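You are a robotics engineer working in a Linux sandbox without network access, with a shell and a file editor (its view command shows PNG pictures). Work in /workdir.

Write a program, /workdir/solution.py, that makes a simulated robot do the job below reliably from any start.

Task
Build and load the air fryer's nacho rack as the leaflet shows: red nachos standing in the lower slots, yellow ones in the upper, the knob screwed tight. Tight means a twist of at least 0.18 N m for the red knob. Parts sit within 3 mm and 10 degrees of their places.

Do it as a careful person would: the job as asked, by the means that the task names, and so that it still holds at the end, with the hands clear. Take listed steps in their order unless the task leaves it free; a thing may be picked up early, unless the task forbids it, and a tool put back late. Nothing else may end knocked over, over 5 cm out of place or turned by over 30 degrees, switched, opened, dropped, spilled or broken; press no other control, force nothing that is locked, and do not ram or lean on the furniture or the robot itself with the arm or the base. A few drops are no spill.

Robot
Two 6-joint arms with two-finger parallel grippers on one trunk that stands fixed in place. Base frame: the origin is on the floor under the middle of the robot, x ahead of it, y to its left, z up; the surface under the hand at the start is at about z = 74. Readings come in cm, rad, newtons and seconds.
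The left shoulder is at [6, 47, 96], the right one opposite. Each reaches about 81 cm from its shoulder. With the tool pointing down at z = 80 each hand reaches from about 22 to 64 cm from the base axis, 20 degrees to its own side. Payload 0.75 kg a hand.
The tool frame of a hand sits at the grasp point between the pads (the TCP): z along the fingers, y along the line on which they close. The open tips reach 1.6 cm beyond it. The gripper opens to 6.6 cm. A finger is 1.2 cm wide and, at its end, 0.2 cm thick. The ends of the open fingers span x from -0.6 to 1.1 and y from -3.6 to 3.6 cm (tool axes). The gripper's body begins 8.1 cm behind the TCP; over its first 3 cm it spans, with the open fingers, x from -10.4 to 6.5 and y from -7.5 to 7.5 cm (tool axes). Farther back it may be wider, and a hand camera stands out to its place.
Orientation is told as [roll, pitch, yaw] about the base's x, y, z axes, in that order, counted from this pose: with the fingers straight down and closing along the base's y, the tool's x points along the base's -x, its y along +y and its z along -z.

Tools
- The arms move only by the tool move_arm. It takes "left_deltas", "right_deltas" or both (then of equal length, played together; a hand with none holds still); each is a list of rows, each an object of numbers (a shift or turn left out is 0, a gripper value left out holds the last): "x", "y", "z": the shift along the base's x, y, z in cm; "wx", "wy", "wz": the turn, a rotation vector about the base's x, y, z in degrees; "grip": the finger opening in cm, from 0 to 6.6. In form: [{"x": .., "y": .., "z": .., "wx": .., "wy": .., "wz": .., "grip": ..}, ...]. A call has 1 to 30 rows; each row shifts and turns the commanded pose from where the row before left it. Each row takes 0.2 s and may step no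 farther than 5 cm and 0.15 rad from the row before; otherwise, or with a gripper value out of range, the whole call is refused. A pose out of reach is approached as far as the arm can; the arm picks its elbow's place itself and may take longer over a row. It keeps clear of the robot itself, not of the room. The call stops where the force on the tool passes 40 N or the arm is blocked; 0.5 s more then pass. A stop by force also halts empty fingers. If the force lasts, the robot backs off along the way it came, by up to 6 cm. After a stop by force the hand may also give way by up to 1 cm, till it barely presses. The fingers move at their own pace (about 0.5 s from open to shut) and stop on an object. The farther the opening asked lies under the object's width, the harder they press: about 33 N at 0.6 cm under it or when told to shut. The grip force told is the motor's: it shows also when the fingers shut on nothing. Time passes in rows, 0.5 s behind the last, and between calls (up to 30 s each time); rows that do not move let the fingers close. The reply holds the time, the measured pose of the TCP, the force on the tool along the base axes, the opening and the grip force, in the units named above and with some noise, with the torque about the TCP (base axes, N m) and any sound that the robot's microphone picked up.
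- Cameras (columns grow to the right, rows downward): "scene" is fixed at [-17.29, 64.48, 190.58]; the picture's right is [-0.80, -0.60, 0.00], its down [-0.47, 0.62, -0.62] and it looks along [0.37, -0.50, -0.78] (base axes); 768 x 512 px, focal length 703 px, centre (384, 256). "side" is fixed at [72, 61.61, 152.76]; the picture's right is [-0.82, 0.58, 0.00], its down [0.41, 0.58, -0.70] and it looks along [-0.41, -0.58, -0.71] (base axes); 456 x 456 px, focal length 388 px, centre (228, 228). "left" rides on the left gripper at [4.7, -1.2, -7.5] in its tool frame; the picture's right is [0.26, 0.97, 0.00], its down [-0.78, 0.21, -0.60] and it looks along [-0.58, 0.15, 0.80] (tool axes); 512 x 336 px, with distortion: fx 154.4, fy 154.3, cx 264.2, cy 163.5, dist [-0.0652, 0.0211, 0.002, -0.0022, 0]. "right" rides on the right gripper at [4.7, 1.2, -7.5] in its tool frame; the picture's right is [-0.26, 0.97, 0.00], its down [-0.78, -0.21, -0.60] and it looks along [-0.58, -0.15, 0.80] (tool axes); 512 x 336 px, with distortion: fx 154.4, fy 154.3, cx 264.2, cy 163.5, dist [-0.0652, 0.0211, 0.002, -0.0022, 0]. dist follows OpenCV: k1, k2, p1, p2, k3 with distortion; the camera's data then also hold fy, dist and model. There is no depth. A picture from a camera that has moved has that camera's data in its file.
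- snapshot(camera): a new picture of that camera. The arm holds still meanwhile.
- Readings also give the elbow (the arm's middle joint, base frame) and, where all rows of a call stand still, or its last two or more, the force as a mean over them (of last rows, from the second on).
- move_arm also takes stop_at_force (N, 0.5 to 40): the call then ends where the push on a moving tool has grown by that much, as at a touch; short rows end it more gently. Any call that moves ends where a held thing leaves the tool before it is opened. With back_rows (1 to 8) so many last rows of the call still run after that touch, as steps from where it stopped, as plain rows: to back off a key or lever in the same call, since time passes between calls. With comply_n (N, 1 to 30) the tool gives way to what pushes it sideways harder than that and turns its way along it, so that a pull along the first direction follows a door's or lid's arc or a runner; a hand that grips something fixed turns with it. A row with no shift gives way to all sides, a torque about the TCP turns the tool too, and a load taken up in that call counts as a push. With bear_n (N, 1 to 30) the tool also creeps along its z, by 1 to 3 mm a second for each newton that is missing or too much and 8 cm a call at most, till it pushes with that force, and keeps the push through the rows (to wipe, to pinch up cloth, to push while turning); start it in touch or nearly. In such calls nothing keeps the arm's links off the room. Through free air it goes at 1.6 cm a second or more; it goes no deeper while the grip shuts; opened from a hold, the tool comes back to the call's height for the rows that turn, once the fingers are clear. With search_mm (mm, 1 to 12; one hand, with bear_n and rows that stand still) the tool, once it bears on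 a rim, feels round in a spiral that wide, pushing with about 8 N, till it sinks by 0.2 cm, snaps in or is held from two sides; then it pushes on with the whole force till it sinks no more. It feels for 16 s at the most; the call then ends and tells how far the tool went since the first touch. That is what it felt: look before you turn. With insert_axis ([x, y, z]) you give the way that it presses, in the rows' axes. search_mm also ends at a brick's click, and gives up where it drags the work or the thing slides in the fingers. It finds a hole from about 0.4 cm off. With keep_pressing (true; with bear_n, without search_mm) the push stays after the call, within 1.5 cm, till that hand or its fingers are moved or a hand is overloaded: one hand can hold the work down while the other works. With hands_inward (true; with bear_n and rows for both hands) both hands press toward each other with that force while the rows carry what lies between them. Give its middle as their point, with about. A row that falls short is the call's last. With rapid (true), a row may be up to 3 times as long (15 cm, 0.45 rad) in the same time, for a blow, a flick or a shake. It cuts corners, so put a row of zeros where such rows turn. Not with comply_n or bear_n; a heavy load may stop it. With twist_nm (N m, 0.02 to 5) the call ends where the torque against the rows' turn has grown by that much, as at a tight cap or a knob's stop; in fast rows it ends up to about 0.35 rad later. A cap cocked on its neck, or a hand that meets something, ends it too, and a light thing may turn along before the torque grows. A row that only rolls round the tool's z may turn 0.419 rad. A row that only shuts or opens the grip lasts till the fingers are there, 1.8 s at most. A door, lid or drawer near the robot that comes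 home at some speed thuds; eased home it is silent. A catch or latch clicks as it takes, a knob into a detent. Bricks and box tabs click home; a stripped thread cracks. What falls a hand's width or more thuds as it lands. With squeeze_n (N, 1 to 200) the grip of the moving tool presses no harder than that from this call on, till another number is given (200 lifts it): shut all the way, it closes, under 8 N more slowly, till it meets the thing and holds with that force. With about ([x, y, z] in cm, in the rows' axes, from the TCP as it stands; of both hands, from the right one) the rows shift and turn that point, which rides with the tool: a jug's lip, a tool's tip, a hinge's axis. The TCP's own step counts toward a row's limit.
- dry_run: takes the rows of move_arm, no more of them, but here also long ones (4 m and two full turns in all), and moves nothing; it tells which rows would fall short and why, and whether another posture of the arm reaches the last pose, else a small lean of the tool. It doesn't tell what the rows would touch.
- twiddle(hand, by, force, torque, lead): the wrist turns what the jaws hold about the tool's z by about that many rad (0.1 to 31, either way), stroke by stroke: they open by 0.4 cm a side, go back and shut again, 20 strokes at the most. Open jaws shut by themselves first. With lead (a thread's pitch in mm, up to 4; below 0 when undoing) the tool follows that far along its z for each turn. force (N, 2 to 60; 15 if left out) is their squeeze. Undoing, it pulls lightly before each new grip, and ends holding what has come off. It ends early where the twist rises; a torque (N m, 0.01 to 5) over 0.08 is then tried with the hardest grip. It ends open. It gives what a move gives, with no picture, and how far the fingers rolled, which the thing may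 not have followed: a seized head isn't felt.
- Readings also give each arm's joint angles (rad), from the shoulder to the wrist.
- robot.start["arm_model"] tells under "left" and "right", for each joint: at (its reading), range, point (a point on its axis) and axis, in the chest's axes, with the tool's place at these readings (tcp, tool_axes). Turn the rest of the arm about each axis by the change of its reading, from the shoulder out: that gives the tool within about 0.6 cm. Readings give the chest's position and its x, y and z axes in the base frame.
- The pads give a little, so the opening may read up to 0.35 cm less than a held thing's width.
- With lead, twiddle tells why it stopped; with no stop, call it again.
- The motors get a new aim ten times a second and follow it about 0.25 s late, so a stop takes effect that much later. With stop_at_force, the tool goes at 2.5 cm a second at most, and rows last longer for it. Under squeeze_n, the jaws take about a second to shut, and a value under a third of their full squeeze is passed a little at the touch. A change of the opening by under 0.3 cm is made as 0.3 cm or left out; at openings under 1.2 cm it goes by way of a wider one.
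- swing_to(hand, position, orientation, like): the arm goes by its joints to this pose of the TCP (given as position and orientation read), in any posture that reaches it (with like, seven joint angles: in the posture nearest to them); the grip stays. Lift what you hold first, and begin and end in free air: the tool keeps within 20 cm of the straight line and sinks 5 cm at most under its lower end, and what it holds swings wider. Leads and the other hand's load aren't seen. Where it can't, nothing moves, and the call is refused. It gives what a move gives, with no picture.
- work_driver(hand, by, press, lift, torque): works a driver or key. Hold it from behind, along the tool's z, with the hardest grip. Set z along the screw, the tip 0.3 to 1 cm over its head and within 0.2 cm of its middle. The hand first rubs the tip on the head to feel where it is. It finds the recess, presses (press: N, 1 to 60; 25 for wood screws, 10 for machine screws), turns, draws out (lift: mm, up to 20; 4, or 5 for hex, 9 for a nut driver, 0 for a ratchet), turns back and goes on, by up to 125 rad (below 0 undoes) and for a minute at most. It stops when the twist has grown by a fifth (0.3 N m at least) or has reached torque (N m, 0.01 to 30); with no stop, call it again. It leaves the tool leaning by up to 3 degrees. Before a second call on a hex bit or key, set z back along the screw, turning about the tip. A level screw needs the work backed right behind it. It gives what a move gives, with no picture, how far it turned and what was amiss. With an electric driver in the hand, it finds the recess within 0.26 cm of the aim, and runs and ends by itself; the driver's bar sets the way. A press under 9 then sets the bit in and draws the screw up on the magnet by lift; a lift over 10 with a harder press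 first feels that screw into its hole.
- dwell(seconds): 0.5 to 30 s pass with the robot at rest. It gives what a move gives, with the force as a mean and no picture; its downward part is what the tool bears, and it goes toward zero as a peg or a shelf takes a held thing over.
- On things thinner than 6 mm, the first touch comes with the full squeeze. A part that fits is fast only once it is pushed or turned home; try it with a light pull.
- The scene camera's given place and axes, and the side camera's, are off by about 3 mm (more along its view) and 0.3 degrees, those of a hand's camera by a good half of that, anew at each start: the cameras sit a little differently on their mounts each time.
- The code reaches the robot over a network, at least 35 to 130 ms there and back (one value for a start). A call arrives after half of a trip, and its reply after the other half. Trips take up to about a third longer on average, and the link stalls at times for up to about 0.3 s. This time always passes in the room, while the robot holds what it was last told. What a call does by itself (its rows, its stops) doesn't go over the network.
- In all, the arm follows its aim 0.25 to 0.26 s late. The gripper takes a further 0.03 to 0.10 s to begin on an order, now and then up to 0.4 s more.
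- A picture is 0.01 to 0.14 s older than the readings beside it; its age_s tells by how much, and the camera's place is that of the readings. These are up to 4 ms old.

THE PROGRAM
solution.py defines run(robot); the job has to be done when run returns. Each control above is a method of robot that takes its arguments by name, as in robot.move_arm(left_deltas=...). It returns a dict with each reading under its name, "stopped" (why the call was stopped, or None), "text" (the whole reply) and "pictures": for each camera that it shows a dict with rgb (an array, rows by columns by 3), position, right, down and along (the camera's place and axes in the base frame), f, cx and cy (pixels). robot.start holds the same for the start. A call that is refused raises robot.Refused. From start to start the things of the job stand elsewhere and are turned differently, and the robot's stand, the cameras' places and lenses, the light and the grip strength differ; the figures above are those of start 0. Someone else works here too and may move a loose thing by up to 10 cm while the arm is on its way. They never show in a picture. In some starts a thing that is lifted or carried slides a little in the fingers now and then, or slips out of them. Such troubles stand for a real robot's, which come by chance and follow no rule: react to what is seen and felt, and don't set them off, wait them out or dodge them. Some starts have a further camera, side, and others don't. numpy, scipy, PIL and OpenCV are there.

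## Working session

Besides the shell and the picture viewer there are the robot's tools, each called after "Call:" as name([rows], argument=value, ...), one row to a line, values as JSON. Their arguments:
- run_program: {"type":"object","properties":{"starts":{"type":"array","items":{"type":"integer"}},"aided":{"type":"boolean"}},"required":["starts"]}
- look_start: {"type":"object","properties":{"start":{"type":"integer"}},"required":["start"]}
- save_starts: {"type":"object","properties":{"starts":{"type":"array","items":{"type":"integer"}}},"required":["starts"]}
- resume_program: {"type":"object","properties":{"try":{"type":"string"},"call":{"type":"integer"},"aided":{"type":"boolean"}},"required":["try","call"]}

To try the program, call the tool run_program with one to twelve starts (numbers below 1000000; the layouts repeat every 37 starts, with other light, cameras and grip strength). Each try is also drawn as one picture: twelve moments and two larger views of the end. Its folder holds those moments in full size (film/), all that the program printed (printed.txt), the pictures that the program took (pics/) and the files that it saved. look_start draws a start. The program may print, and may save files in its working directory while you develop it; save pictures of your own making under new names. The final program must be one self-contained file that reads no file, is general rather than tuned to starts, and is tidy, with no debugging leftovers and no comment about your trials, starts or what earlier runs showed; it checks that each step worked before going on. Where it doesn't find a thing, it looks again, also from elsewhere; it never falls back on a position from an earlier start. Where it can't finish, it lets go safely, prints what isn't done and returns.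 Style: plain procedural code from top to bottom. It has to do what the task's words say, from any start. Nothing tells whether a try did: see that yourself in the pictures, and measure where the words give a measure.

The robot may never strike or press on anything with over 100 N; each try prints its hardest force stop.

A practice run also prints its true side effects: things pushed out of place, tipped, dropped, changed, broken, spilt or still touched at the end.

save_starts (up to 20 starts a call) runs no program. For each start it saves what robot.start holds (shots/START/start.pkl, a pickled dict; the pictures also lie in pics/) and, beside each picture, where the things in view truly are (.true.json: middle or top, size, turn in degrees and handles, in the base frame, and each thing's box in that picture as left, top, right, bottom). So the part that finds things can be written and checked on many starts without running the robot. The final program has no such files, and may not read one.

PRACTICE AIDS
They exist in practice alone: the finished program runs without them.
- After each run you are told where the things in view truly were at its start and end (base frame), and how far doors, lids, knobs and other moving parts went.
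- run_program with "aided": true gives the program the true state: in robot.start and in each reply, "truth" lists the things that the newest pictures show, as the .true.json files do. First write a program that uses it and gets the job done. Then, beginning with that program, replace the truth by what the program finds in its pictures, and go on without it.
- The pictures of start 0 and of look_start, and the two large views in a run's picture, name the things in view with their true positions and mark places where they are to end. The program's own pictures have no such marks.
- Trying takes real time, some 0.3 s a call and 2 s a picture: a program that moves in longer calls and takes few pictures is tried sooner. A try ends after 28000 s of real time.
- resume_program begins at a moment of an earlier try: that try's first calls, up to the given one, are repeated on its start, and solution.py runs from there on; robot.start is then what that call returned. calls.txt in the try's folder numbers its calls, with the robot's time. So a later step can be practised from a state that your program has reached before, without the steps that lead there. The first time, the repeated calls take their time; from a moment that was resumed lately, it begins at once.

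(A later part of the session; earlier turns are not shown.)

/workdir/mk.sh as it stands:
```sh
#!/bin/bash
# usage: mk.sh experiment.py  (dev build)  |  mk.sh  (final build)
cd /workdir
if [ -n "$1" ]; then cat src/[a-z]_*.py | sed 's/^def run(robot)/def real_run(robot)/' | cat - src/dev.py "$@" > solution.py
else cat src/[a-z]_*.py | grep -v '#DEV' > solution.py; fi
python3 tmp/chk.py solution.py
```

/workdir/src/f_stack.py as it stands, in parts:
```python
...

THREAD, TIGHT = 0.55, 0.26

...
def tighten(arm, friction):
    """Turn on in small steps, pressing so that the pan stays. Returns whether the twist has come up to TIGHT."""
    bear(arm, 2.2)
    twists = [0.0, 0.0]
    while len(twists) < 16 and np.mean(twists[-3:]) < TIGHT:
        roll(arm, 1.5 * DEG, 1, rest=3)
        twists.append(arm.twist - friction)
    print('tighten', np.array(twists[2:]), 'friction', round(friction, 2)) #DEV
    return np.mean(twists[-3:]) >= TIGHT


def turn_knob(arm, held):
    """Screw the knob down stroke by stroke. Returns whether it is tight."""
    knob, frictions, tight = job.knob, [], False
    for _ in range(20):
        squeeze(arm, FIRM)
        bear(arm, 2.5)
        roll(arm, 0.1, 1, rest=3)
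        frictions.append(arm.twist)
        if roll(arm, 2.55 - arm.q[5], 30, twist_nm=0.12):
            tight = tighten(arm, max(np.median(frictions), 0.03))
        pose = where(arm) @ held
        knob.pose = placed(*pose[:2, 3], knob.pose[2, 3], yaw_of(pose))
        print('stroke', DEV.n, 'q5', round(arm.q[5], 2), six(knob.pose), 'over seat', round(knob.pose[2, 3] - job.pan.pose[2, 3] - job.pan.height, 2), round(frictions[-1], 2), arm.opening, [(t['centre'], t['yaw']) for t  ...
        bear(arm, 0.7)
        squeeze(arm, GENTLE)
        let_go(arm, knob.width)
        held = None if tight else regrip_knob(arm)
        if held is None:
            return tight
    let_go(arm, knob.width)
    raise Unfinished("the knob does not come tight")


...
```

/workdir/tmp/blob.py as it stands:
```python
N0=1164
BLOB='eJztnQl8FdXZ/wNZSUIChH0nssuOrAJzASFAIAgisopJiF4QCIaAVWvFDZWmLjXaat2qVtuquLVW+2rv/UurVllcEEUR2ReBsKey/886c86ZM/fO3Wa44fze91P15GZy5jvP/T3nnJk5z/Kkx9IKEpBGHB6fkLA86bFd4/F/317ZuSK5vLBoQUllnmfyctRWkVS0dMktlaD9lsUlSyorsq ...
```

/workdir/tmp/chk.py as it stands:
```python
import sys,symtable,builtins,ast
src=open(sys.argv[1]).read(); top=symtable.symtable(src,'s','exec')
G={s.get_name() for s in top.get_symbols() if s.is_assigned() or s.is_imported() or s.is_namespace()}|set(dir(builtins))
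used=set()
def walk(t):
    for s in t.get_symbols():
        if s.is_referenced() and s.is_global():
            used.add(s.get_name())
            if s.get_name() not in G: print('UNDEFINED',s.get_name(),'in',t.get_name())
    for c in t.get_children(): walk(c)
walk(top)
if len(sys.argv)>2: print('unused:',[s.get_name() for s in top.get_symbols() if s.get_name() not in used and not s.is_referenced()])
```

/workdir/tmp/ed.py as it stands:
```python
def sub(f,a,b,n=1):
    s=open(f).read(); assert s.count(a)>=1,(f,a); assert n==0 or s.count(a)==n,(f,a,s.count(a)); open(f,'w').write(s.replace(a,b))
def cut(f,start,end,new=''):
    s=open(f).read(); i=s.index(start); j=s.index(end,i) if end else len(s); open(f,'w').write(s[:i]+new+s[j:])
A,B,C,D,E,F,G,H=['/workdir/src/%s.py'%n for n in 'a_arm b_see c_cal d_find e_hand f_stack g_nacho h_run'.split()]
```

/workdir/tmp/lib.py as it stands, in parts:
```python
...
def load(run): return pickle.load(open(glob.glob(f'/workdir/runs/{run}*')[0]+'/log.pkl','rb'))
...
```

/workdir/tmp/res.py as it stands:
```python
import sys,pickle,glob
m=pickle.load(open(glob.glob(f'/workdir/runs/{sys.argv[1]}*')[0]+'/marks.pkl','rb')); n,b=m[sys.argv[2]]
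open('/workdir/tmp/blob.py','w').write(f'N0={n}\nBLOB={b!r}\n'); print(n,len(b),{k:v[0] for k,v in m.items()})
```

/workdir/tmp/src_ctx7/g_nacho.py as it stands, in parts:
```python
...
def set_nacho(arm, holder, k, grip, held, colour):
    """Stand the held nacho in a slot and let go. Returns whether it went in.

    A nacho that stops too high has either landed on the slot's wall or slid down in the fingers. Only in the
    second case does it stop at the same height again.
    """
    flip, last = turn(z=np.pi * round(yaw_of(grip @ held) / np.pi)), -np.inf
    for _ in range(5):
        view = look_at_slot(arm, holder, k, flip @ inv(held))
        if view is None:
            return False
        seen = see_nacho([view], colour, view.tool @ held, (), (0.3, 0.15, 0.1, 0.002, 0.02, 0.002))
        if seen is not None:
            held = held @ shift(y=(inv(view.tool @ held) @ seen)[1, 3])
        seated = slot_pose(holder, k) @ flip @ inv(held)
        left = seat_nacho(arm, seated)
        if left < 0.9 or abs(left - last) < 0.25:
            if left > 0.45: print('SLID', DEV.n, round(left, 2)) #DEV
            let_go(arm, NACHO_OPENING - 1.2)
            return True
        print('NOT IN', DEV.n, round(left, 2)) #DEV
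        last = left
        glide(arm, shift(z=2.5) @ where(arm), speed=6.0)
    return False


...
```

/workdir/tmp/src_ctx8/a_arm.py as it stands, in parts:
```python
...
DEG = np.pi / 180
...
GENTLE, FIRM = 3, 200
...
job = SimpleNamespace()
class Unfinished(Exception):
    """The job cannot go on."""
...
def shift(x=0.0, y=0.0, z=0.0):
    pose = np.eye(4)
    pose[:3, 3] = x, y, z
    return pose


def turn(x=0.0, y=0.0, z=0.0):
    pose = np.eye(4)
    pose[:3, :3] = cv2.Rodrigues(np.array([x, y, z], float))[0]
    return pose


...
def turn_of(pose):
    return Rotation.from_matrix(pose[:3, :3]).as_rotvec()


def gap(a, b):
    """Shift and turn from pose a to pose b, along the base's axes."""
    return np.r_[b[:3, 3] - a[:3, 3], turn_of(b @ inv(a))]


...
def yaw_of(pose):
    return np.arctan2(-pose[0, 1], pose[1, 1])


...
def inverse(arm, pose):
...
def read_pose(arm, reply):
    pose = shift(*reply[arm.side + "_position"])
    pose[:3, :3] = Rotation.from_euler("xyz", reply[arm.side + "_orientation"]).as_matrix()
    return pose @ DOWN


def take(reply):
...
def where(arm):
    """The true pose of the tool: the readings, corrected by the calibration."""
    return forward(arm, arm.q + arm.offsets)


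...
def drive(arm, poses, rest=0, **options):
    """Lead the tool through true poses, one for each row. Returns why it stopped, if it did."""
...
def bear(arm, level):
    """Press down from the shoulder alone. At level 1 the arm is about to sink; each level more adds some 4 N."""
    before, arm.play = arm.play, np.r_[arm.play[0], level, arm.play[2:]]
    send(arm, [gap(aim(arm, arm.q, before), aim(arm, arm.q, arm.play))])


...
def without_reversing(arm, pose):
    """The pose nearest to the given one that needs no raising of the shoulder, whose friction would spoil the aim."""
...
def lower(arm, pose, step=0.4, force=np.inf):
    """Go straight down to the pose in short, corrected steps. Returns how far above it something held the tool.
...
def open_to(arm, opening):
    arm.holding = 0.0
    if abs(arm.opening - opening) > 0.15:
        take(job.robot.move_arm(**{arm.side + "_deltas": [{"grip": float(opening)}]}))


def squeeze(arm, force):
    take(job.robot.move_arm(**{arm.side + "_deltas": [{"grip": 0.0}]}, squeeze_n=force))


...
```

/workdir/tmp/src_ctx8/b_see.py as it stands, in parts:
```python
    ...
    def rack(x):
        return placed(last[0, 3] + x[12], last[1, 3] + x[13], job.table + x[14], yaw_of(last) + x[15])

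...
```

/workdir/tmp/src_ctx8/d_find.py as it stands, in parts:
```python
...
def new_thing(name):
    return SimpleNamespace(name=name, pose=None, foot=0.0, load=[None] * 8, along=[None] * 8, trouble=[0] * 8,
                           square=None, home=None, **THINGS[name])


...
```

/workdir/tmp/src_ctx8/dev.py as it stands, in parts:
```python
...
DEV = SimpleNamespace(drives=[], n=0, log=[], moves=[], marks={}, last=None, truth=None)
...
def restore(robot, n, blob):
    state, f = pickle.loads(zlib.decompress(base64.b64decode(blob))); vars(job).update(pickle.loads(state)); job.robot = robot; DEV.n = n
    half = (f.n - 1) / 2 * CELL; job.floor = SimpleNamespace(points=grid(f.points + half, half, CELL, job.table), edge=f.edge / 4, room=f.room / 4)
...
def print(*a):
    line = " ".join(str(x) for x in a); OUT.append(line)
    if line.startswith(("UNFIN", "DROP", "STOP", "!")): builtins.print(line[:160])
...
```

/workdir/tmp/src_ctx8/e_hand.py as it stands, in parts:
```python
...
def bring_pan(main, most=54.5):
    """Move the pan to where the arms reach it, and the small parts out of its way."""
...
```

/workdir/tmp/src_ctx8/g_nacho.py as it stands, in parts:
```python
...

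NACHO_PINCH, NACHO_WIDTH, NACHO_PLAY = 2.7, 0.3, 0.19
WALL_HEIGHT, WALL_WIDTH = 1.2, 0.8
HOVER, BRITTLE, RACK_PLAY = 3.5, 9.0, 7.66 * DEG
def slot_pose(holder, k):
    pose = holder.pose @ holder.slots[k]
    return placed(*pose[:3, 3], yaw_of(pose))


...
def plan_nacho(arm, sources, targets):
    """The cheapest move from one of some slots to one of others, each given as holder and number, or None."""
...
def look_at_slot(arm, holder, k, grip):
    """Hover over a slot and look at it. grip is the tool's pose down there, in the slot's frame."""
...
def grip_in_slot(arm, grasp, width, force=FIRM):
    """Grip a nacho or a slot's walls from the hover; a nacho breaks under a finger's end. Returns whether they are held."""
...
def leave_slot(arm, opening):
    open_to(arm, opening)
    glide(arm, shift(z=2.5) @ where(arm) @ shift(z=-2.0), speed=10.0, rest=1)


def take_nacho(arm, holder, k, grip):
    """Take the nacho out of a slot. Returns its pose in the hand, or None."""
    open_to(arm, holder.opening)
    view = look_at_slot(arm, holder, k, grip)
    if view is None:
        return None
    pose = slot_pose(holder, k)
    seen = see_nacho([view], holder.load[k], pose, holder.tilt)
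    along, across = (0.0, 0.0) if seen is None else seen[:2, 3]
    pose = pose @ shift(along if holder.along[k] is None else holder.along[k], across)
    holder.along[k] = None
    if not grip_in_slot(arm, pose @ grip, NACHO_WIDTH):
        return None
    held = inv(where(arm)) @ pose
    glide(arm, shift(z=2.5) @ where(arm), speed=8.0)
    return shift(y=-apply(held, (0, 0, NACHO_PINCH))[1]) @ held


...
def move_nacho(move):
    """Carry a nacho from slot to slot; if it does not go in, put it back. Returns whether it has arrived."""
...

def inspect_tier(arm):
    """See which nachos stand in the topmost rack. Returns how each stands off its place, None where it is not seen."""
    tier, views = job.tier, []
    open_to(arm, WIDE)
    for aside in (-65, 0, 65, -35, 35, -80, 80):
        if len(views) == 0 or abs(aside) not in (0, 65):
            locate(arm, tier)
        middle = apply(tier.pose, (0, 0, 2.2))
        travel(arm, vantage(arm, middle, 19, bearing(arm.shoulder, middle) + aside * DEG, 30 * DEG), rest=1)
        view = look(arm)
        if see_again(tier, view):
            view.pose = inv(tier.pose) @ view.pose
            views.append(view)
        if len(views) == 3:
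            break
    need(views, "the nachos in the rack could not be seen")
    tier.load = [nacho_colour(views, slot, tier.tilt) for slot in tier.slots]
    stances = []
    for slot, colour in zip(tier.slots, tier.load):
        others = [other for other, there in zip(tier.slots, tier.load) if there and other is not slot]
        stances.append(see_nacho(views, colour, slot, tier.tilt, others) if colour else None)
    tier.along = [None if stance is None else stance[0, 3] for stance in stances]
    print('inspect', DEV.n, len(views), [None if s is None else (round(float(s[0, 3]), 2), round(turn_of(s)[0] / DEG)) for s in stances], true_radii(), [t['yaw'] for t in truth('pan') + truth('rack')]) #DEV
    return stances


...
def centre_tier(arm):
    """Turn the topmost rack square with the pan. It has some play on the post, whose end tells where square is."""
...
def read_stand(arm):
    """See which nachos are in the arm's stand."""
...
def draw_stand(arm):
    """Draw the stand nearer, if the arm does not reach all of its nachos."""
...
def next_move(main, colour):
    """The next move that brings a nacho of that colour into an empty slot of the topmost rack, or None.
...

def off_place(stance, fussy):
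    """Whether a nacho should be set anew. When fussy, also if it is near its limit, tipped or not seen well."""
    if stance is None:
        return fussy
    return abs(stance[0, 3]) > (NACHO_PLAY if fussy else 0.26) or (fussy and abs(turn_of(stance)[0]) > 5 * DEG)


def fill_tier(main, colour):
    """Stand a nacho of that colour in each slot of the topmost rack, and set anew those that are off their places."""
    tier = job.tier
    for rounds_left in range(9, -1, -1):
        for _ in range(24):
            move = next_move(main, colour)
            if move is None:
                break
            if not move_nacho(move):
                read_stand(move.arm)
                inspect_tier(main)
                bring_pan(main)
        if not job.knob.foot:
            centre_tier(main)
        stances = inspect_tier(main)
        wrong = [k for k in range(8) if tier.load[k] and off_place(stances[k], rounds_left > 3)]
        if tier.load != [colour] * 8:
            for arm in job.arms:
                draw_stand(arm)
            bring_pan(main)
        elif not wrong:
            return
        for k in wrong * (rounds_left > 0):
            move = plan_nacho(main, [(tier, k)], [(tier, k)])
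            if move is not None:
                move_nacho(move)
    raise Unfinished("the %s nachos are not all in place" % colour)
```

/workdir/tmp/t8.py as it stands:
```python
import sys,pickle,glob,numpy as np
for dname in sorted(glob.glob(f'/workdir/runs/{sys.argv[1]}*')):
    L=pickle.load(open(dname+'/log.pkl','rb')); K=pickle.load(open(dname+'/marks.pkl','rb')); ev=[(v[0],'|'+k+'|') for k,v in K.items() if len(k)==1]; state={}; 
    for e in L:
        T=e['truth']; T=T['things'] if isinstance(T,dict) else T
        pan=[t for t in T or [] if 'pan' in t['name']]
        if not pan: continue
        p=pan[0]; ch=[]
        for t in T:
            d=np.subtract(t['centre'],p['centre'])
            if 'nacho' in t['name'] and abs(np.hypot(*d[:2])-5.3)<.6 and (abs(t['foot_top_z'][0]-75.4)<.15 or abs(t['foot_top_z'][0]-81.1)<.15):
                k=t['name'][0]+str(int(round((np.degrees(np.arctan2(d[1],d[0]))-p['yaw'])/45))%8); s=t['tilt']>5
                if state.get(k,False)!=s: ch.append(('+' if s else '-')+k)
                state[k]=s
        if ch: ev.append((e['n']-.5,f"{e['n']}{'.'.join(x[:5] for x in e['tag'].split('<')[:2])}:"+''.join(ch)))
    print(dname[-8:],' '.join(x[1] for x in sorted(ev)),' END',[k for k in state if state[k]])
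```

```bash
cd /workdir && python3 - <<'E'
import sys; sys.path.insert(0,'tmp')
from ed import *
sub(F,"THREAD, TIGHT = 0.55, 0.26","THREAD, TIGHT, PRESS = 0.55, 0.26, 2.5")
sub(F,'''    """Turn on in small steps, pressing so that the pan stays. Returns whether the twist has come up to TIGHT."""
    bear(arm, 2.2)''','''    """Turn on in small steps. Returns whether the twist has come up to TIGHT."""
    bear(arm, PRESS)''')
sub(F,"bear(arm, 2.5)","bear(arm, PRESS)")
sub(F,'"""Screw the knob down stroke by stroke. Returns whether it is tight."""','"""Screw the knob down stroke by stroke, pressing so that the pan stays. Returns whether it is tight."""')
sub(G,'''def inspect_tier(arm):''','''def adjust_nacho(arm, k, along, place):
    """Right a nacho of the topmost rack and slide it along its slot, from where it is to its place."""
    tier = job.tier
    move = plan_nacho(arm, [(tier, k)], [(tier, k)])
    open_to(arm, tier.opening)
    if move is None or look_at_slot(arm, tier, k, move.grips[0]) is None:
        return
    slot = slot_pose(tier, k)
    if grip_in_slot(arm, slot @ shift(x=along) @ move.grips[0], NACHO_WIDTH, GENTLE):
        goal = shift(*(place - along) * slot[:3, 0] + (0, 0, 0.05)) @ where(arm)
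        for _ in range(5):
            left = gap(where(arm), goal)[:3] @ slot[:3, :3]
            if VERBOSE: print('  adjust', DEV.n, left, arm.force) #DEV
            if abs(left[0]) < 0.05:
                break
            drive(arm, [without_reversing(arm, goal)], rest=2)
        open_to(arm, tier.opening) #DEV
        if VERBOSE: print('  opened', gap(where(arm), goal)[:3] @ slot[:3, :3]) #DEV
        leave_slot(arm, tier.opening)


def inspect_tier(arm):''')
E
cat > tmp/e92.py <<'E'
def experiment(robot):
    global VERBOSE
    restore(robot, N0, BLOB); take(robot.start)
    arm = [a for a in job.arms if a.side == job.main.side][0]
    S = inspect_tier(arm); rng = np.random.default_rng(1); E = []
    for rnd in range(4):
        ks = [k for k in range(8) if k % 2 == rnd % 2]; want = {k: (-0.15 if S[k][0, 3] > 0 else 0.15) for k in ks}
        VERBOSE = True
        for k in ks: print('adj', k, round(S[k][0, 3], 2), want[k]); adjust_nacho(arm, k, S[k][0, 3], want[k])
        VERBOSE = False
        T = inspect_tier(arm)
        print('! moved', np.array([T[k][0, 3] - want[k] for k in ks]), 'others', np.array([T[k][0, 3] - S[k][0, 3] for k in range(8) if k not in ks]), 'lean', [round(turn_of(s)[0] / DEG) for s in T], round(yaw_of(job.tier.pose) / DEG, 1))
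        S = T
E
python3 tmp/res.py 039_start14 4 && ./mk.sh tmp/blob.py tmp/e92.py
```

```text
979 23412 {'survey': 51, '1': 126, '2': 207, '3': 246, '4': 979, '5': 1119, '6': 1336, '7': 2598, '8': 2634}
```

Call:
resume_program(try="039_start14", call=979, aided=true)

```text
start 14: the program ran to its end; ended at 1673 s after 317 calls; force stops 0; side effects: none; picture: runs/044_start14/film.png
truly, at the start (base frame, cm): black drip pan middle [57.0, -3.0, 79.1], turned -90.0 degrees; round slotted rack middle [48.2, 18.3, 75.0], turned -70.0 degrees; round slotted rack middle [48.2, -23.1, 75.0], turned -80.0 degrees; black riser middle [40.3, -6.3, 75.8], turned 48.0 degrees; red chilli nacho middle [43.5, 37.8, 77.5], turned -96.0 degrees; red chilli nacho middle [49.7, 37.2, 77.5], turned -96.0 degrees; red chilli nacho middle [52.8, 36.9, 77.5], turned -96.0 degrees; red chilli nacho middle [62.0, 36.0, 77.5], turned -96.0 degrees; red chilli nacho middle [47.8, -41.2, 77.5], turned -86.0 degrees; red chilli nacho middle [57.1, -40.6, 77.5], turned -86.0 degrees; red chilli nacho middle [60.2, -40.4, 77.5], turned -86.0 degrees; red chilli nacho middle [66.4, -40.0, 77.5], turned -86.0 degrees; yellow corn nacho middle [46.6, 37.5, 77.5], turned -96.0 degrees; yellow corn nacho middle [55.9, 36.6, 77.5], turned -96.0 degrees; yellow corn nacho middle [58.9, 36.3, 77.5], turned -96.0 degrees; yellow corn nacho middle [65.1, 35.6, 77.5], turned -96.0 degrees
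truly, at the end (base frame, cm): black drip pan middle [40.8, 4.2, 79.1], turned -46.0 degrees; round slotted rack middle [40.8, 4.2, 76.1], turned -41.0 degrees; round slotted rack middle [48.2, -23.1, 75.0], turned -80.0 degrees; black riser middle [40.8, 4.2, 79.0], turned 66.0 degrees; red chilli nacho middle [35.7, 3.5, 77.7], turned 4.0 degrees; red chilli nacho middle [44.2, 8.5, 77.7], turned 49.0 degrees; red chilli nacho middle [46.1, 4.6, 77.7], turned 3.0 degrees; red chilli nacho middle [44.9, 0.7, 77.7], turned -41.0 degrees; red chilli nacho middle [36.8, 7.3, 77.7], turned 139.0 degrees; red chilli nacho middle [41.5, -1.3, 77.7], turned -86.0 degrees; red chilli nacho middle [40.1, 9.2, 77.7], turned 94.0 degrees; red chilli nacho middle [37.6, 0.4, 77.7], turned -131.0 degrees; yellow corn nacho middle [42.1, 37.9, 77.5], turned -96.0 degrees; yellow corn nacho middle [50.9, 37.0, 77.5], turned -96.0 degrees; yellow corn nacho middle [54.0, 36.7, 77.5], turned -96.0 degrees; yellow corn nacho middle [60.5, 36.0, 77.5], turned -96.0 degrees
! moved [ 0.03 -0.02 -0.01 -0.11] others [ 0.05 -0.03 -0.02  0.04] lean [-1, -1, 8, -1, 0, 0, 0, -1] 47.9
! moved [-0.01  0.07 -0.1   0.07] others [-0.04  0.03 -0.02 -0.03] lean [-9, 0, 1, -1, -2, 0, 0, 0] 49.8
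! moved [-0.04 -0.02 -0.04 -0.  ] others [ 0.01 -0.02  0.03 -0.03] lean [0, 0, 1, -1, 1, 0, 0, 0] 50.7
! moved [-0.1   0.05  0.09 -0.16] others [ 0.05 -0.1  -0.1  -0.05] lean [-10, -9, -8, -8, -1, -5, 0, 0] 49.5
```

```bash
cd /workdir && grep -E "^(adj|  adjust|  opened|  took|inspect)" runs/044_start14/out.txt | cut -c1-170 | awk '{print}' | head -120; python3 tmp/t8.py 044
```

```text
inspect 987 3 [(0.06, 0), (-0.05, 1), (-0.12, 0), (-0.12, 0), (-0.14, 0), (0.03, 1), (0.04, 0), (0.02, 0)] [0.01, -0.1, -0.14, -0.1, -0.13, 0.1, 0.08, 0.11] [-46.0, -47.0
adj 0 0.06 -0.15
  took 0.2 [-1.5  0.2 -1.9  0.6  0.3 -0.1]
  adjust 1002 [-0.21  0.    0.05] [-8.2  8.9  3. ]
  adjust 1003 [-0.11  0.03  0.06] [-2.8  4.7  2.9]
  adjust 1004 [-0.08  0.04  0.06] [-3.9  5.   2.7]
  adjust 1005 [ 0.07 -0.01  0.05] [-1.3  3.6  2.3]
  adjust 1006 [ 0.07 -0.03  0.05] [-7.   7.1  1.4]
  opened [ 0.01 -0.11 -0.08]
adj 2 -0.12 0.15
  took 0.24 [ 0.  -0.4 -1.7 -0.3  0.4  0.2]
  adjust 1020 [0.27 0.   0.05] [-5.7  7.4  3.1]
  adjust 1021 [0.06 0.03 0.07] [-5.6  6.7  3.1]
  adjust 1022 [0.06 0.03 0.08] [-2.6  3.   3. ]
  adjust 1023 [-0.14  0.02 -0.05] [-9.2 12.3  2.9]
  adjust 1024 [ 0.02 -0.09 -0.03] [ 3.6 -2.   3.9]
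  opened [ 0.08 -0.09 -0.01]
adj 4 -0.14 0.15
  took 0.24 [-0.3 -3.5 -1.1 -0.5 -0.2 -0.4]
  adjust 1039 [0.29 0.   0.05] [-5.8 10.5  2.4]
  adjust 1040 [ 0.17  0.16 -0.06] [-11.1  17.2   2.1]
  adjust 1041 [ 0.07 -0.03  0.01] [-11.5  19.4   3. ]
  adjust 1042 [-0.03 -0.12  0.03] [-0.5  2.9  2.9]
  opened [-0.05 -0.12  0.03]
adj 6 0.04 -0.15
  took 0.2 [-0.6  0.3 -3.7  0.   0.4 -0. ]
  adjust 1057 [-0.19 -0.    0.05] [-8.9 10.2  0.8]
  adjust 1058 [ 0.06 -0.03  0.03] [-11.9  14.3   1.7]
  adjust 1059 [-0.23  0.04 -0.02] [-3.5  4.5  2.7]
  adjust 1060 [0.03 0.08 0.04] [0.8 0.1 1.5]
  opened [0.16 0.09 0.05]
inspect 1071 3 [(-0.12, -1), (-0.0, -1), (0.13, 8), (-0.15, -1), (0.14, 0), (0.0, 0), (-0.26, 0), (0.06, -1)] [-0.13, 0.01, 0.15, -0.1, 0.15, 0.0, -0.28, 0.11] [-46.0, -4
adj 1 -0.0 0.15
  took 0.24 [-0.3 -0.  -1.9 -0.2 -0.   0.1]
  adjust 1084 [0.15 0.   0.05] [-3.4  3.7  4.7]
  adjust 1085 [-0.02 -0.03 -0.  ] [-11.8  10.6   1.4]
  opened [-0.02 -0.   -0.01]
adj 3 -0.15 0.15
  took 0.2 [ 0.8 -1.  -0.6 -0.3  0.5  0.2]
  adjust 1099 [ 0.3  -0.    0.05] [-5.1  5.3  2.8]
  adjust 1100 [ 0.08 -0.    0.06] [-2.1  5.8  2.5]
  adjust 1101 [-0.11  0.06  0.04] [-7.1  9.8  2. ]
  adjust 1102 [ 0.1  -0.    0.02] [-5.3  7.4  3.8]
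  adjust 1103 [-0.02 -0.09  0.01] [-2.4  3.7  1.9]
  opened [-0.01 -0.07  0.03]
adj 5 0.0 -0.15
  took 0.2 [-1.2 -0.7 -3.5  0.1 -0.1 -0.1]
  adjust 1117 [-0.15  0.    0.05] [-3.1  4.3  2.8]
  adjust 1118 [-0.07 -0.02  0.04] [-9.9 12.1  1.2]
  adjust 1119 [-0.04 -0.07 -0.21] [-14.6  17.5   1.7]
  opened [-0.03 -0.13 -0.28]
adj 7 0.06 -0.15
  took 0.24 [-1.7  0.4 -4.1 -0.2  0.3  0.6]
  adjust 1134 [-0.21 -0.    0.05] [ 6.9 -6.3  3.7]
  adjust 1135 [-0.01 -0.04  0.05] [-11.   12.2   1.2]
  opened [-0.12  0.13 -0.53]
inspect 1146 3 [(-0.15, -9), (0.14, 0), (0.16, 1), (0.22, -1), (0.12, -2), (-0.25, 0), (-0.29, 0), (-0.08, 0)] [-0.08, 0.21, 0.16, 0.22, 0.03, -0.28, -0.26, -0.08] [-46.0
adj 0 -0.15 0.15
  took 0.2 [ 0.4  0.7  0.1  0.4 -0.1 -0.4]
  adjust 1158 [ 0.3  -0.    0.05] [-11.4  11.4   2.9]
  adjust 1159 [-0.05 -0.03 -0.04] [-11.8  11.    1.9]
  adjust 1160 [0.   0.   0.11] [ 7.5 -6.8  6.9]
  opened [ 0.01 -0.01  0.11]
adj 2 0.16 -0.15
  took 0.17 [ 1.2 -0.2 -1.5  0.1 -0.  -0.3]
  adjust 1174 [-0.31 -0.    0.05] [-7.7  8.1  2.8]
  adjust 1175 [-0.16 -0.04 -0.03] [-10.3  12.1   1.4]
  adjust 1176 [-0.06  0.06 -0.02] [-10.3  12.7   2.4]
  adjust 1177 [-0.01  0.04  0.07] [-7.5  9.9  4.4]
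  opened [0.07 0.01 0.09]
adj 4 0.12 -0.15
  took 0.2 [ 0.5 -0.9 -0.3  0.4 -0.1  0.1]
  adjust 1190 [-0.27  0.    0.05] [-4.4  5.9  3.5]
  adjust 1191 [-0.13 -0.04  0.04] [-5.9  6.9  2.6]
  adjust 1192 [0.03 0.04 0.01] [-8.7 11.3  1.6]
  opened [0.1  0.03 0.03]
adj 6 -0.29 0.15
  took 0.24 [-1.5  0.7 -2.1  0.4  0.5 -0.1]
  adjust 1205 [ 0.44 -0.    0.05] [-4.2  6.1  3.2]
  adjust 1206 [ 0.12 -0.03 -0.09] [-13.8  17.2   2.8]
  adjust 1207 [-0.15 -0.02 -0.07] [-17.5  19.7   2.8]
  adjust 1208 [-0.04 -0.04 -0.  ] [-1.6  2.6  2.8]
  opened [ 0.02 -0.04 -0.  ]
inspect 1219 3 [(0.11, 0), (0.15, 0), (-0.17, 1), (0.19, -1), (-0.19, 1), (-0.21, 0), (0.15, 0), (-0.11, 0)] [0.17, 0.22, -0.19, 0.22, -0.27, -0.28, 0.1, -0.08] [-46.0, -
adj 1 0.15 -0.15
  took 0.2 [ 2.  -0.3 -0.8  0.1 -0.4  0.2]
  adjust 1233 [-0.3  -0.    0.05] [-6.4  6.1  3.1]
  adjust 1234 [-0.09  0.01 -0.02] [-11.   12.2   3. ]
  adjust 1235 [ 0.17  0.11 -0.01] [ 2.6 -1.8  4.7]
  adjust 1236 [ 0.07 -0.09  0.08] [  9.1 -11.1   5.4]
  adjust 1237 [-0.14 -0.11  0.05] [-8.2  8.5  2.6]
  opened [0.06 0.15 0.03]
adj 3 0.19 -0.15
  took 0.24 [-1.2  2.9 -2.6  0.9  0.2 -0.3]
  adjust 1252 [-0.34  0.    0.05] [-5.4  9.4  2.8]
  adjust 1253 [-0.12 -0.04 -0.06] [-9.2 12.4  1.8]
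  adjust 1254 [ 0.03 -0.11 -0.1 ] [-10.7  15.3   2.5]
  opened [ 0.09 -0.1  -0.1 ]
adj 5 -0.21 0.15
  took 0.2 [ 1.6 -1.8 -1.2 -0.3 -0.5 -0.4]
  adjust 1266 [0.36 0.   0.05] [-6.6  8.2  2.6]
  adjust 1267 [0.27 0.03 0.03] [-13.3  18.2   1.8]
  adjust 1268 [-0.07 -0.04 -0.01] [-11.7  16.1   2.1]
  adjust 1269 [0.   0.17 0.01] [-4.7  6.4  2.3]
  opened [-0.02  0.16  0.01]
adj 7 -0.11 0.15
  took 0.2 [-0.2  2.5 -3.4  0.9  0.4 -0.1]
  adjust 1284 [ 0.26 -0.    0.05] [-12.   13.    1.2]
  adjust 1285 [ 0.05  0.06 -0.22] [-17.   18.2   2.7]
  opened [ 0.05  0.06 -0.21]
inspect 1296 3 [(0.15, -10), (-0.25, -9), (-0.28, -8), (-0.1, -8), (-0.29, -1), (0.24, -5), (0.1, 0), (-0.01, 0)] [0.18, -0.25, -0.24, -0.15, -0.33, 0.24, 0.09, 0.02] [-4
_start14 1011look_.adjus:+r1+r3 1028look_.adjus:-r3 1065locat.inspe:-r1+r4 1089look_.adjus:+r7 1123look_.adjus:+r5+r2+r1+r0-r7+r3+r6 1140locat.inspe:-r5-r1-r0-r4-r3-r6 1164look_.adjus:-r2 1242look_.adjus:+r5+r2 1258look_.adjus:-r5-r2+r1+r4+r7+r3+r6 1273look_.adjus:-r1-r4-r7-r3 1290locat.inspe:+r5+r2+r4+r7+r3-r6  END ['r5', 'r2', 'r4', 'r7', 'r3']
```

```bash
cd /workdir && cat > tmp/mj.py <<'E'
import sys,pickle,glob,numpy as np
exec(open('/workdir/src/a_arm.py').read())
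np.set_printoptions(precision=1,suppress=True,linewidth=200)
d=glob.glob(f'/workdir/runs/{sys.argv[1]}*')[0]; a,b=int(sys.argv[2]),int(sys.argv[3])
M=pickle.load(open(d+'/mov.pkl','rb')); last={}
for n,name,kw,o in M:
    for side in ('left','right'):
        arm=SimpleNamespace(side=side,shoulder=np.array([6,47 if side=='left' else -47,96.]))
        P=read_pose(arm,o); q=inverse(arm,P)
        if side+'_deltas' in kw and a<=n<=b:
            cmd=last[side].copy()
            for r in kw[side+'_deltas']:
                v=np.array([r.get(k,0) for k in ('x','y','z','wx','wy','wz')],float)
                p=cmd[:3,3]+v[:3]; cmd=turn(*v[3:]*DEG)@cmd; cmd[:3,3]=p
            q0=inverse(arm,last[side])
            print(n,len(kw[side+'_deltas']),'ask',(inverse(arm,cmd)-q0)*1000,'got',(q-q0)*1000,'d',(P[:3,3]-last[side][:3,3])*10,'q2 %.2f'%q[2],o[side+'_opening'],np.array(o[side+'_contact_force']))
        last[side]=P
E
python3 tmp/mj.py 044 1124 1138; python3 tmp/mj.py 044 1108 1121
```

```text
1124 1 ask [  5.3   1.   14.3 -32.  -32.8  49.6] got [  3.9   3.3  15.6 -26.7 -32.2  31. ] d [-1.  -3.4 -6.7] q2 0.62 2.99 [ 3.9 -5.8  3.5]
1125 1 ask [  1.4   5.4   6.6   7.9 -16.2  13.6] got [  0.4   5.7  10.7   2.  -12.   20. ] d [-0.4  1.3 -6.4] q2 0.63 2.99 [-11.7  11.9   1.6]
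1126 1 ask [  1.    7.8   2.1  -0.9 -18.4 -11.8] got [  0.6   2.7   2.8   5.4 -23.8  -6. ] d [ 3.4 -1.8 -2.1] q2 0.63 2.99 [ 2.4 -2.7  4.6]
1127 1 ask [  0.4   7.8   1.2 -11.1   5.7  -1.7] got [ 0.2  7.1  5.9 -9.5 -2.1 -0.9] d [-2.8  0.5 -6. ] q2 0.64 2.99 [-7.6  8.7  2.9]
1128 1 ask [  0.3   8.7  -1.4  10.6 -14.7  -1.3] got [ 2.2 13.2 -0.6 -0.2 -1.2 -0.4] d [-0.2  2.1 -7.5] q2 0.64 2.99 [-16.5  15.7   2.6]
1129 1 ask [ -6.6   1.8   5.3   4.5 -18.   -1.4] got [ -4.    2.9  -0.8   9.  -22.6  -7.6] d [ 2.4 -3.7 -1.1] q2 0.64 2.99 [-2.6  3.6  3.4]
1130 1 ask [  6.6   0.5   5.4 -10.8   9.6  10.2] got [ 0.5  0.5  6.4 -5.9  5.8  3.9] d [-2.6  1.7 -2.3] q2 0.64 2.99 [-7.8  7.1  1.9]
1131 1 ask [  1.5   3.3   0.6   7.8 -15.5   1.9] got [  1.1   0.5   8.9   3.2 -22.2   6.7] d [ 2.1 -0.6 -2.7] q2 0.65 2.99 [ 5.6 -6.9  3.1]
1132 1 ask [  0.4   8.9 -18.3  -7.4  12.9  -9.9] got [  0.9   7.9 -14.7   0.7  16.1  -0.1] d [ 0.2  0.8 -0.4] q2 0.64 2.99 [-16.5  17.6   1.4]
1133 1 ask [ -1.7   1.   20.5  -2.4 -17.6  -5.4] got [ -0.    1.5   8.   -3.9 -11.6 -13.3] d [-0.7 -0.4 -3.2] q2 0.65 2.99 [ 4.2 -5.1  2.5]
1134 1 ask [0. 0. 0. 0. 0. 0.] got [ -0.1  -0.   13.4  -4.  -10.3  -1.5] d [-1.8  0.7 -3.9] q2 0.66 0.24 [ 6.9 -6.3  3.7]
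1135 3 ask [ -6.2   0.3 -14.3   0.5  16.1  -2.7] got [-2.3  0.6 -1.6  0.1  9.6 -2.3] d [-2.   0.3  0. ] q2 0.66 0.24 [-11.   12.2   1.2]
1136 1 ask [0. 0. 0. 0. 0. 0.] got [ -0.4   2.2 -24.4  -0.3  22.3   0.7] d [ 1.2 -1.7  5.8] q2 0.63 3.06 [-17.1  18.7   2.4]
1137 4 ask [  -1.7 -102.5  -39.8   -1.8   97.7    8.1] got [ -1.3 -58.5 -31.2   1.   85.6   4.6] d [-0.4 -0.1 42.8] q2 0.60 3.06 [ 0.1  0.7 -6.9]
1138 1 ask [0. 0. 0. 0. 0. 0.] got [-0.7 -0.6 -5.5 -2.   3.6  3. ] d [-0.1 -1.1  2. ] q2 0.60 6.6 [ 1.8 -2.8 -5.8]
1108 1 ask [-11.4  -0.2  16.9  27.6 -24.9 -20.8] got [ -7.5   1.7  16.7  21.2 -25.8  -7.5] d [-0.2 -0.3 -6.1] q2 0.70 2.99 [ 3.4 -3.1  4. ]
1109 1 ask [  2.4  -0.3  18.6  -5.  -25.   -6.9] got [  0.    1.7  27.3   0.2 -32.3  -9.1] d [-0.6  1.3 -8.8] q2 0.72 2.99 [ 4.4 -5.5  4.2]
1110 1 ask [  2.    4.9   8.7  -4.8 -22.1   9.2] got [  0.3   1.8   6.5  -6.3 -20.2   3.9] d [ 0.6 -2.  -2.4] q2 0.73 2.99 [ 0.9 -2.1  4.9]
1111 1 ask [ 0.8  6.6  3.9 10.1 -6.9  1.7] got [ 2.   6.1  3.6  2.  -9.9  5. ] d [ 1.3  1.  -4.5] q2 0.73 2.99 [ 2.4 -4.2  4.3]
1112 1 ask [-5.7  7.1  3.   1.3 -6.4 -6.7] got [-3.4  8.5  6.  12.3 -8.8 -8.4] d [-0.7  1.3 -6.9] q2 0.74 2.99 [-1.5  0.9  3.1]
1113 1 ask [  6.2   8.9   0.7 -18.2 -11.4  12. ] got [  1.3   8.1   0.5 -17.6  -8.2   9.2] d [-1.6 -1.6 -4.4] q2 0.74 2.99 [-5.6  6.2  3.3]
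1114 1 ask [ 0.3  3.1  0.7 12.1 -6.  -4. ] got [ 3.1  4.1 -1.2 -1.  -3.5  1.8] d [ 1.6  0.7 -1.9] q2 0.74 2.99 [-3.3  4.4  2.9]
1115 1 ask [-7.4  1.3  2.4  6.5 -5.3 -3.8] got [-2.   2.1  3.   9.7 -2.5 -4. ] d [-0.1  1.  -2.3] q2 0.74 2.99 [-3.   4.8  3.1]
1116 1 ask [-0.8  0.5 -1.9 -9.7 -4.3  6. ] got [ -1.1   0.6   2.8  -4.5 -11.6   6.3] d [-0.2 -1.9 -0.8] q2 0.75 2.99 [ 4.3 -6.1  3. ]
1117 1 ask [0. 0. 0. 0. 0. 0.] got [-2.9  3.1 -0.1  3.8  0.7 -6.3] d [-1.3 -0.1 -1.9] q2 0.75 0.2 [-3.1  4.3  2.8]
1118 3 ask [  6.1   0.2 -13.1  -0.2  16.7   1.4] got [ 2.5  1.5 -3.5 -4.8  7.2  4.5] d [0.1 0.8 0.1] q2 0.74 0.2 [-9.9 12.1  1.2]
1119 3 ask [-3.5  0.  -1.8 11.1  5.2 -7.6] got [  0.2   0.6 -10.7   3.9  15.3  -0.7] d [0.5 0.4 2.5] q2 0.73 0.2 [-14.6  17.5   1.7]
1120 1 ask [0. 0. 0. 0. 0. 0.] got [-0.3 -0.7 -1.1  4.2  0.7 -0.4] d [0.6 0.1 0.7] q2 0.73 2.99 [-14.4  18.5   3.3]
1121 4 ask [   5.9 -117.1  -11.8    3.3   84.9   -6.1] got [  3.7 -60.9 -30.    3.2  93.3  -8.1] d [ 1.  2. 43.] q2 0.70 2.99 [-0.7  0.5 -7.3]
```

```bash
cd /workdir && cat tmp/v6.py; cat > tmp/t12.py <<'E'
import sys,pickle,glob,numpy as np
np.set_printoptions(precision=2,suppress=True,linewidth=200)
rows=[]
for d in sum([glob.glob(f'/workdir/runs/{a}*') for a in sys.argv[1:]],[]):
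    M=pickle.load(open(d+'/mov.pkl','rb'))
    for (n0,_,k0,o0),(n1,_,k1,o1),(n2,_,k2,o2) in zip(M,M[1:],M[2:]):
        for s in ('left','right'):
            key=s+'_deltas'
            if key in k2 and key in k1 and len(k2[key])==1 and not any(k2[key][0].get(k,0) for k in ('x','y','z','wx','wy','wz')):
                prev=k1[key]; moved=any(r.get(k,0) for r in prev for k in ('x','y','z'))
                kind=('after step' if len(prev)==1 else 'after rest' if not prev[-1].get('x',0) else 'after long') if moved else 'after still'
                g=k2[key][0].get('grip'); what='rest' if g is None else 'shut' if g==0 else 'open'
                free=o1[s+'_opening']>2.3 and o2[s+'_opening']>2.3 and abs(o1[s+'_opening']-2.65)>.12
                rows.append((kind,what,free,np.subtract(o2[s+'_position'],o1[s+'_position'])))
from collections import defaultdict
G=defaultdict(list)
for k,w,f,v in rows: G[k,w,f].append(v)
for key,v in sorted(G.items()):
    v=np.array(v); h=np.hypot(v[:,0],v[:,1]); print(key,len(v),'lat med/90',np.percentile(h,[50,90]),'z mean',v[:,2].mean().round(2),'|z|',np.percentile(abs(v[:,2]),[50,90]))
E
python3 tmp/t12.py 039 044
```

```text
import pickle,numpy as np
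np.set_printoptions(precision=2,suppress=True,linewidth=170)
R=pickle.load(open('v5.pkl','rb')); y=(R[:,0]-R[:,1])*R[:,11]; s1=R[:,13]
F=dict(inhand=s1*R[:,9],takefit=s1*R[:,8],known=s1*np.nan_to_num(R[:,14]),sq=s1*R[:,15],took=s1*R[:,16],jump=R[:,6]*R[:,11],cam=R[:,11],one=np.ones(len(R)),lean=R[:,3]/10,z=R[:,7],pitch=s1*R[:,18])
for name,m in (('stand',R[:,4]==0),('reset',R[:,5]==1),('all',y<9)):
    print(name,m.sum(),y[m].std().round(3),{k:(round(float(np.corrcoef(y[m],v[m])[0,1]),2),round(float(v[m].std()),2),round(float(v[m].mean()),2)) for k,v in F.items() if v[m].std()>0})
    for ks in (['inhand','one'],['inhand','takefit','known','one'],list(F)):
        X=np.array([F[k][m] for k in ks]).T; c=np.linalg.lstsq(X,y[m],rcond=None)[0]; print('  ',dict(zip(ks,c.round(2).tolist())),(y[m]-X@c).std().round(3))
for s in np.unique(R[:,12]):
    m=R[:,12]==s; print(s,m.sum(),y[m].mean().round(2),y[m].std().round(3),F['inhand'][m].mean().round(2),F['inhand'][m].std().round(2),np.corrcoef(y[m],F['inhand'][m])[0,1].round(2))
('after long', 'open', False) 1 lat med/90 [0.02 0.02] z mean 0.02 |z| [0.02 0.02]
('after long', 'rest', False) 2 lat med/90 [0.02 0.02] z mean -0.12 |z| [0.12 0.12]
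('after long', 'rest', True) 41 lat med/90 [0.01 0.04] z mean -0.05 |z| [0.04 0.13]
('after long', 'shut', False) 8 lat med/90 [0.12 0.18] z mean 0.04 |z| [0.03 0.14]
('after rest', 'open', False) 47 lat med/90 [0.11 0.34] z mean 0.09 |z| [0.02 0.29]
('after rest', 'open', True) 223 lat med/90 [0.05 0.13] z mean 0.07 |z| [0.06 0.29]
('after step', 'open', False) 191 lat med/90 [0.04 0.17] z mean -0.05 |z| [0.03 0.16]
('after step', 'open', True) 13 lat med/90 [0.07 0.22] z mean -0.08 |z| [0.05 0.32]
('after step', 'shut', False) 343 lat med/90 [0.1  0.22] z mean -0.08 |z| [0.05 0.23]
('after step', 'shut', True) 72 lat med/90 [0.13 0.25] z mean -0.11 |z| [0.06 0.34]
('after still', 'open', False) 125 lat med/90 [0.04 0.17] z mean -0.01 |z| [0.01 0.03]
('after still', 'open', True) 2 lat med/90 [0.35 0.53] z mean -0.14 |z| [0.21 0.32]
('after still', 'shut', False) 271 lat med/90 [0.01 0.03] z mean -0.0 |z| [0.   0.01]
('after still', 'shut', True) 18 lat med/90 [0.02 0.09] z mean -0.0 |z| [0.   0.02]
```

```bash
cd /workdir && python3 - <<'E'
import sys; sys.path.insert(0,'tmp')
from ed import *
sub(A,'''def squeeze(arm, force):
    take(job.robot.move_arm(**{arm.side + "_deltas": [{"grip": 0.0}]}, squeeze_n=force))''','''def squeeze(arm, force, opening=0.0):
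    take(job.robot.move_arm(**{arm.side + "_deltas": [{"grip": opening}]}, squeeze_n=force))''')
cut(G,'def adjust_nacho(','def inspect_tier(arm):','''def hover_over_nacho(arm, k):
    """Bring the open hand over a slot of the topmost rack. Returns the grip in the slot's frame, or None."""
    move = plan_nacho(arm, [(job.tier, k)], [(job.tier, k)])
    open_to(arm, job.tier.opening)
    return move.grips[0] if move and look_at_slot(arm, job.tier, k, move.grips[0]) else None


def centre_nacho(arm, k, along):
    """Slide a nacho, which stands so far from its slot's middle, back to the middle."""
    grip = hover_over_nacho(arm, k)
    slot = slot_pose(job.tier, k)
    if grip is not None and grip_in_slot(arm, slot @ shift(along, 0, 0.3) @ grip, NACHO_WIDTH, GENTLE):
        goal = shift(*-along * slot[:3, 0]) @ where(arm)
        for _ in range(4):
            if VERBOSE: print('  adjust', DEV.n, gap(where(arm), goal)[:3] @ slot[:3, :3], arm.force) #DEV
            if abs(gap(where(arm), goal)[:3] @ slot[:3, 0]) > 0.07:
                drive(arm, [without_reversing(arm, goal)], rest=2)
        arm.holding = 0.0
        squeeze(arm, GENTLE, 0.9)
        leave_slot(arm, job.tier.opening)


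def right_nacho(arm, k):
    """Stand a tipped nacho upright: the fingers close in on its tip without gripping it."""
    grip = hover_over_nacho(arm, k)
    if grip is not None:
        if lower(arm, slot_pose(job.tier, k) @ shift(z=1.1) @ grip, 0.5, BRITTLE) < 0.3:
            squeeze(arm, GENTLE, 0.7)
        leave_slot(arm, job.tier.opening)


''')
cut(G,'def off_place(',None,'''def fill_tier(main, colour):
    """Stand a nacho of that colour in each slot of the topmost rack, upright and in the slot's middle."""
    tier = job.tier
    for rounds_left in range(13, -1, -1):
        for _ in range(24):
            move = next_move(main, colour)
            if move is None:
                break
            if not move_nacho(move):
                read_stand(move.arm)
                inspect_tier(main)
                bring_pan(main)
        if not job.knob.foot:
            centre_tier(main)
        stances = inspect_tier(main)
        if tier.load != [colour] * 8:
            for arm in job.arms:
                draw_stand(arm)
            bring_pan(main)
            continue
        shifted = [k for k in range(8) if abs(tier.along[k] or 0.0) > (0.15 if rounds_left > 7 else 0.23)]
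        tipped = [k for k in range(8) if stances[k] is None or abs(turn_of(stances[k])[0]) > 4.5 * DEG]
        print('fix', shifted, tipped) #DEV
        if not shifted and (not tipped or rounds_left < 2):
            return
        for k in shifted:
            centre_nacho(main, k, tier.along[k])
        for k in [] if shifted else tipped:
            right_nacho(main, k)
    raise Unfinished("the %s nachos are not all in place" % colour)


''')
sub(G,"NACHO_PINCH, NACHO_WIDTH, NACHO_PLAY = 2.7, 0.3, 0.19","NACHO_PINCH, NACHO_WIDTH = 2.7, 0.3")
E
cat tmp/full.py; ./mk.sh tmp/full.py
```

```text
def experiment(robot):
    global VERBOSE
    VERBOSE = True
    try: real_run(robot)
    except Exception:
        import traceback; print('! CRASH', DEV.n); print(traceback.format_exc())
```

```bash
cd /workdir && python3 - <<'E'
import sys; sys.path.insert(0,'tmp')
from ed import *
sub(G,'''    along, across = (0.0, 0.0) if seen is None else seen[:2, 3]
    pose = pose @ shift(along if holder.along[k] is None else holder.along[k], across)
    holder.along[k] = None
''','''    if seen is not None:
        pose = pose @ shift(*seen[:2, 3])
''')
sub(G,'''    tier.along = [None if stance is None else stance[0, 3] for stance in stances]
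''','')
sub(G,'''        shifted = [k for k in range(8) if abs(tier.along[k] or 0.0) > (0.15 if rounds_left > 7 else 0.23)]
''','''        alongs = [0.0 if stance is None else stance[0, 3] for stance in stances]
        shifted = [k for k in range(8) if abs(alongs[k]) > (0.15 if rounds_left > 7 else 0.23)]
''')
sub(G,"centre_nacho(main, k, tier.along[k])","centre_nacho(main, k, alongs[k])")
sub(D," along=[None] * 8,","")
E
grep -n "\.along" src/*.py; ./mk.sh tmp/full.py
```

```text
(no output)
```

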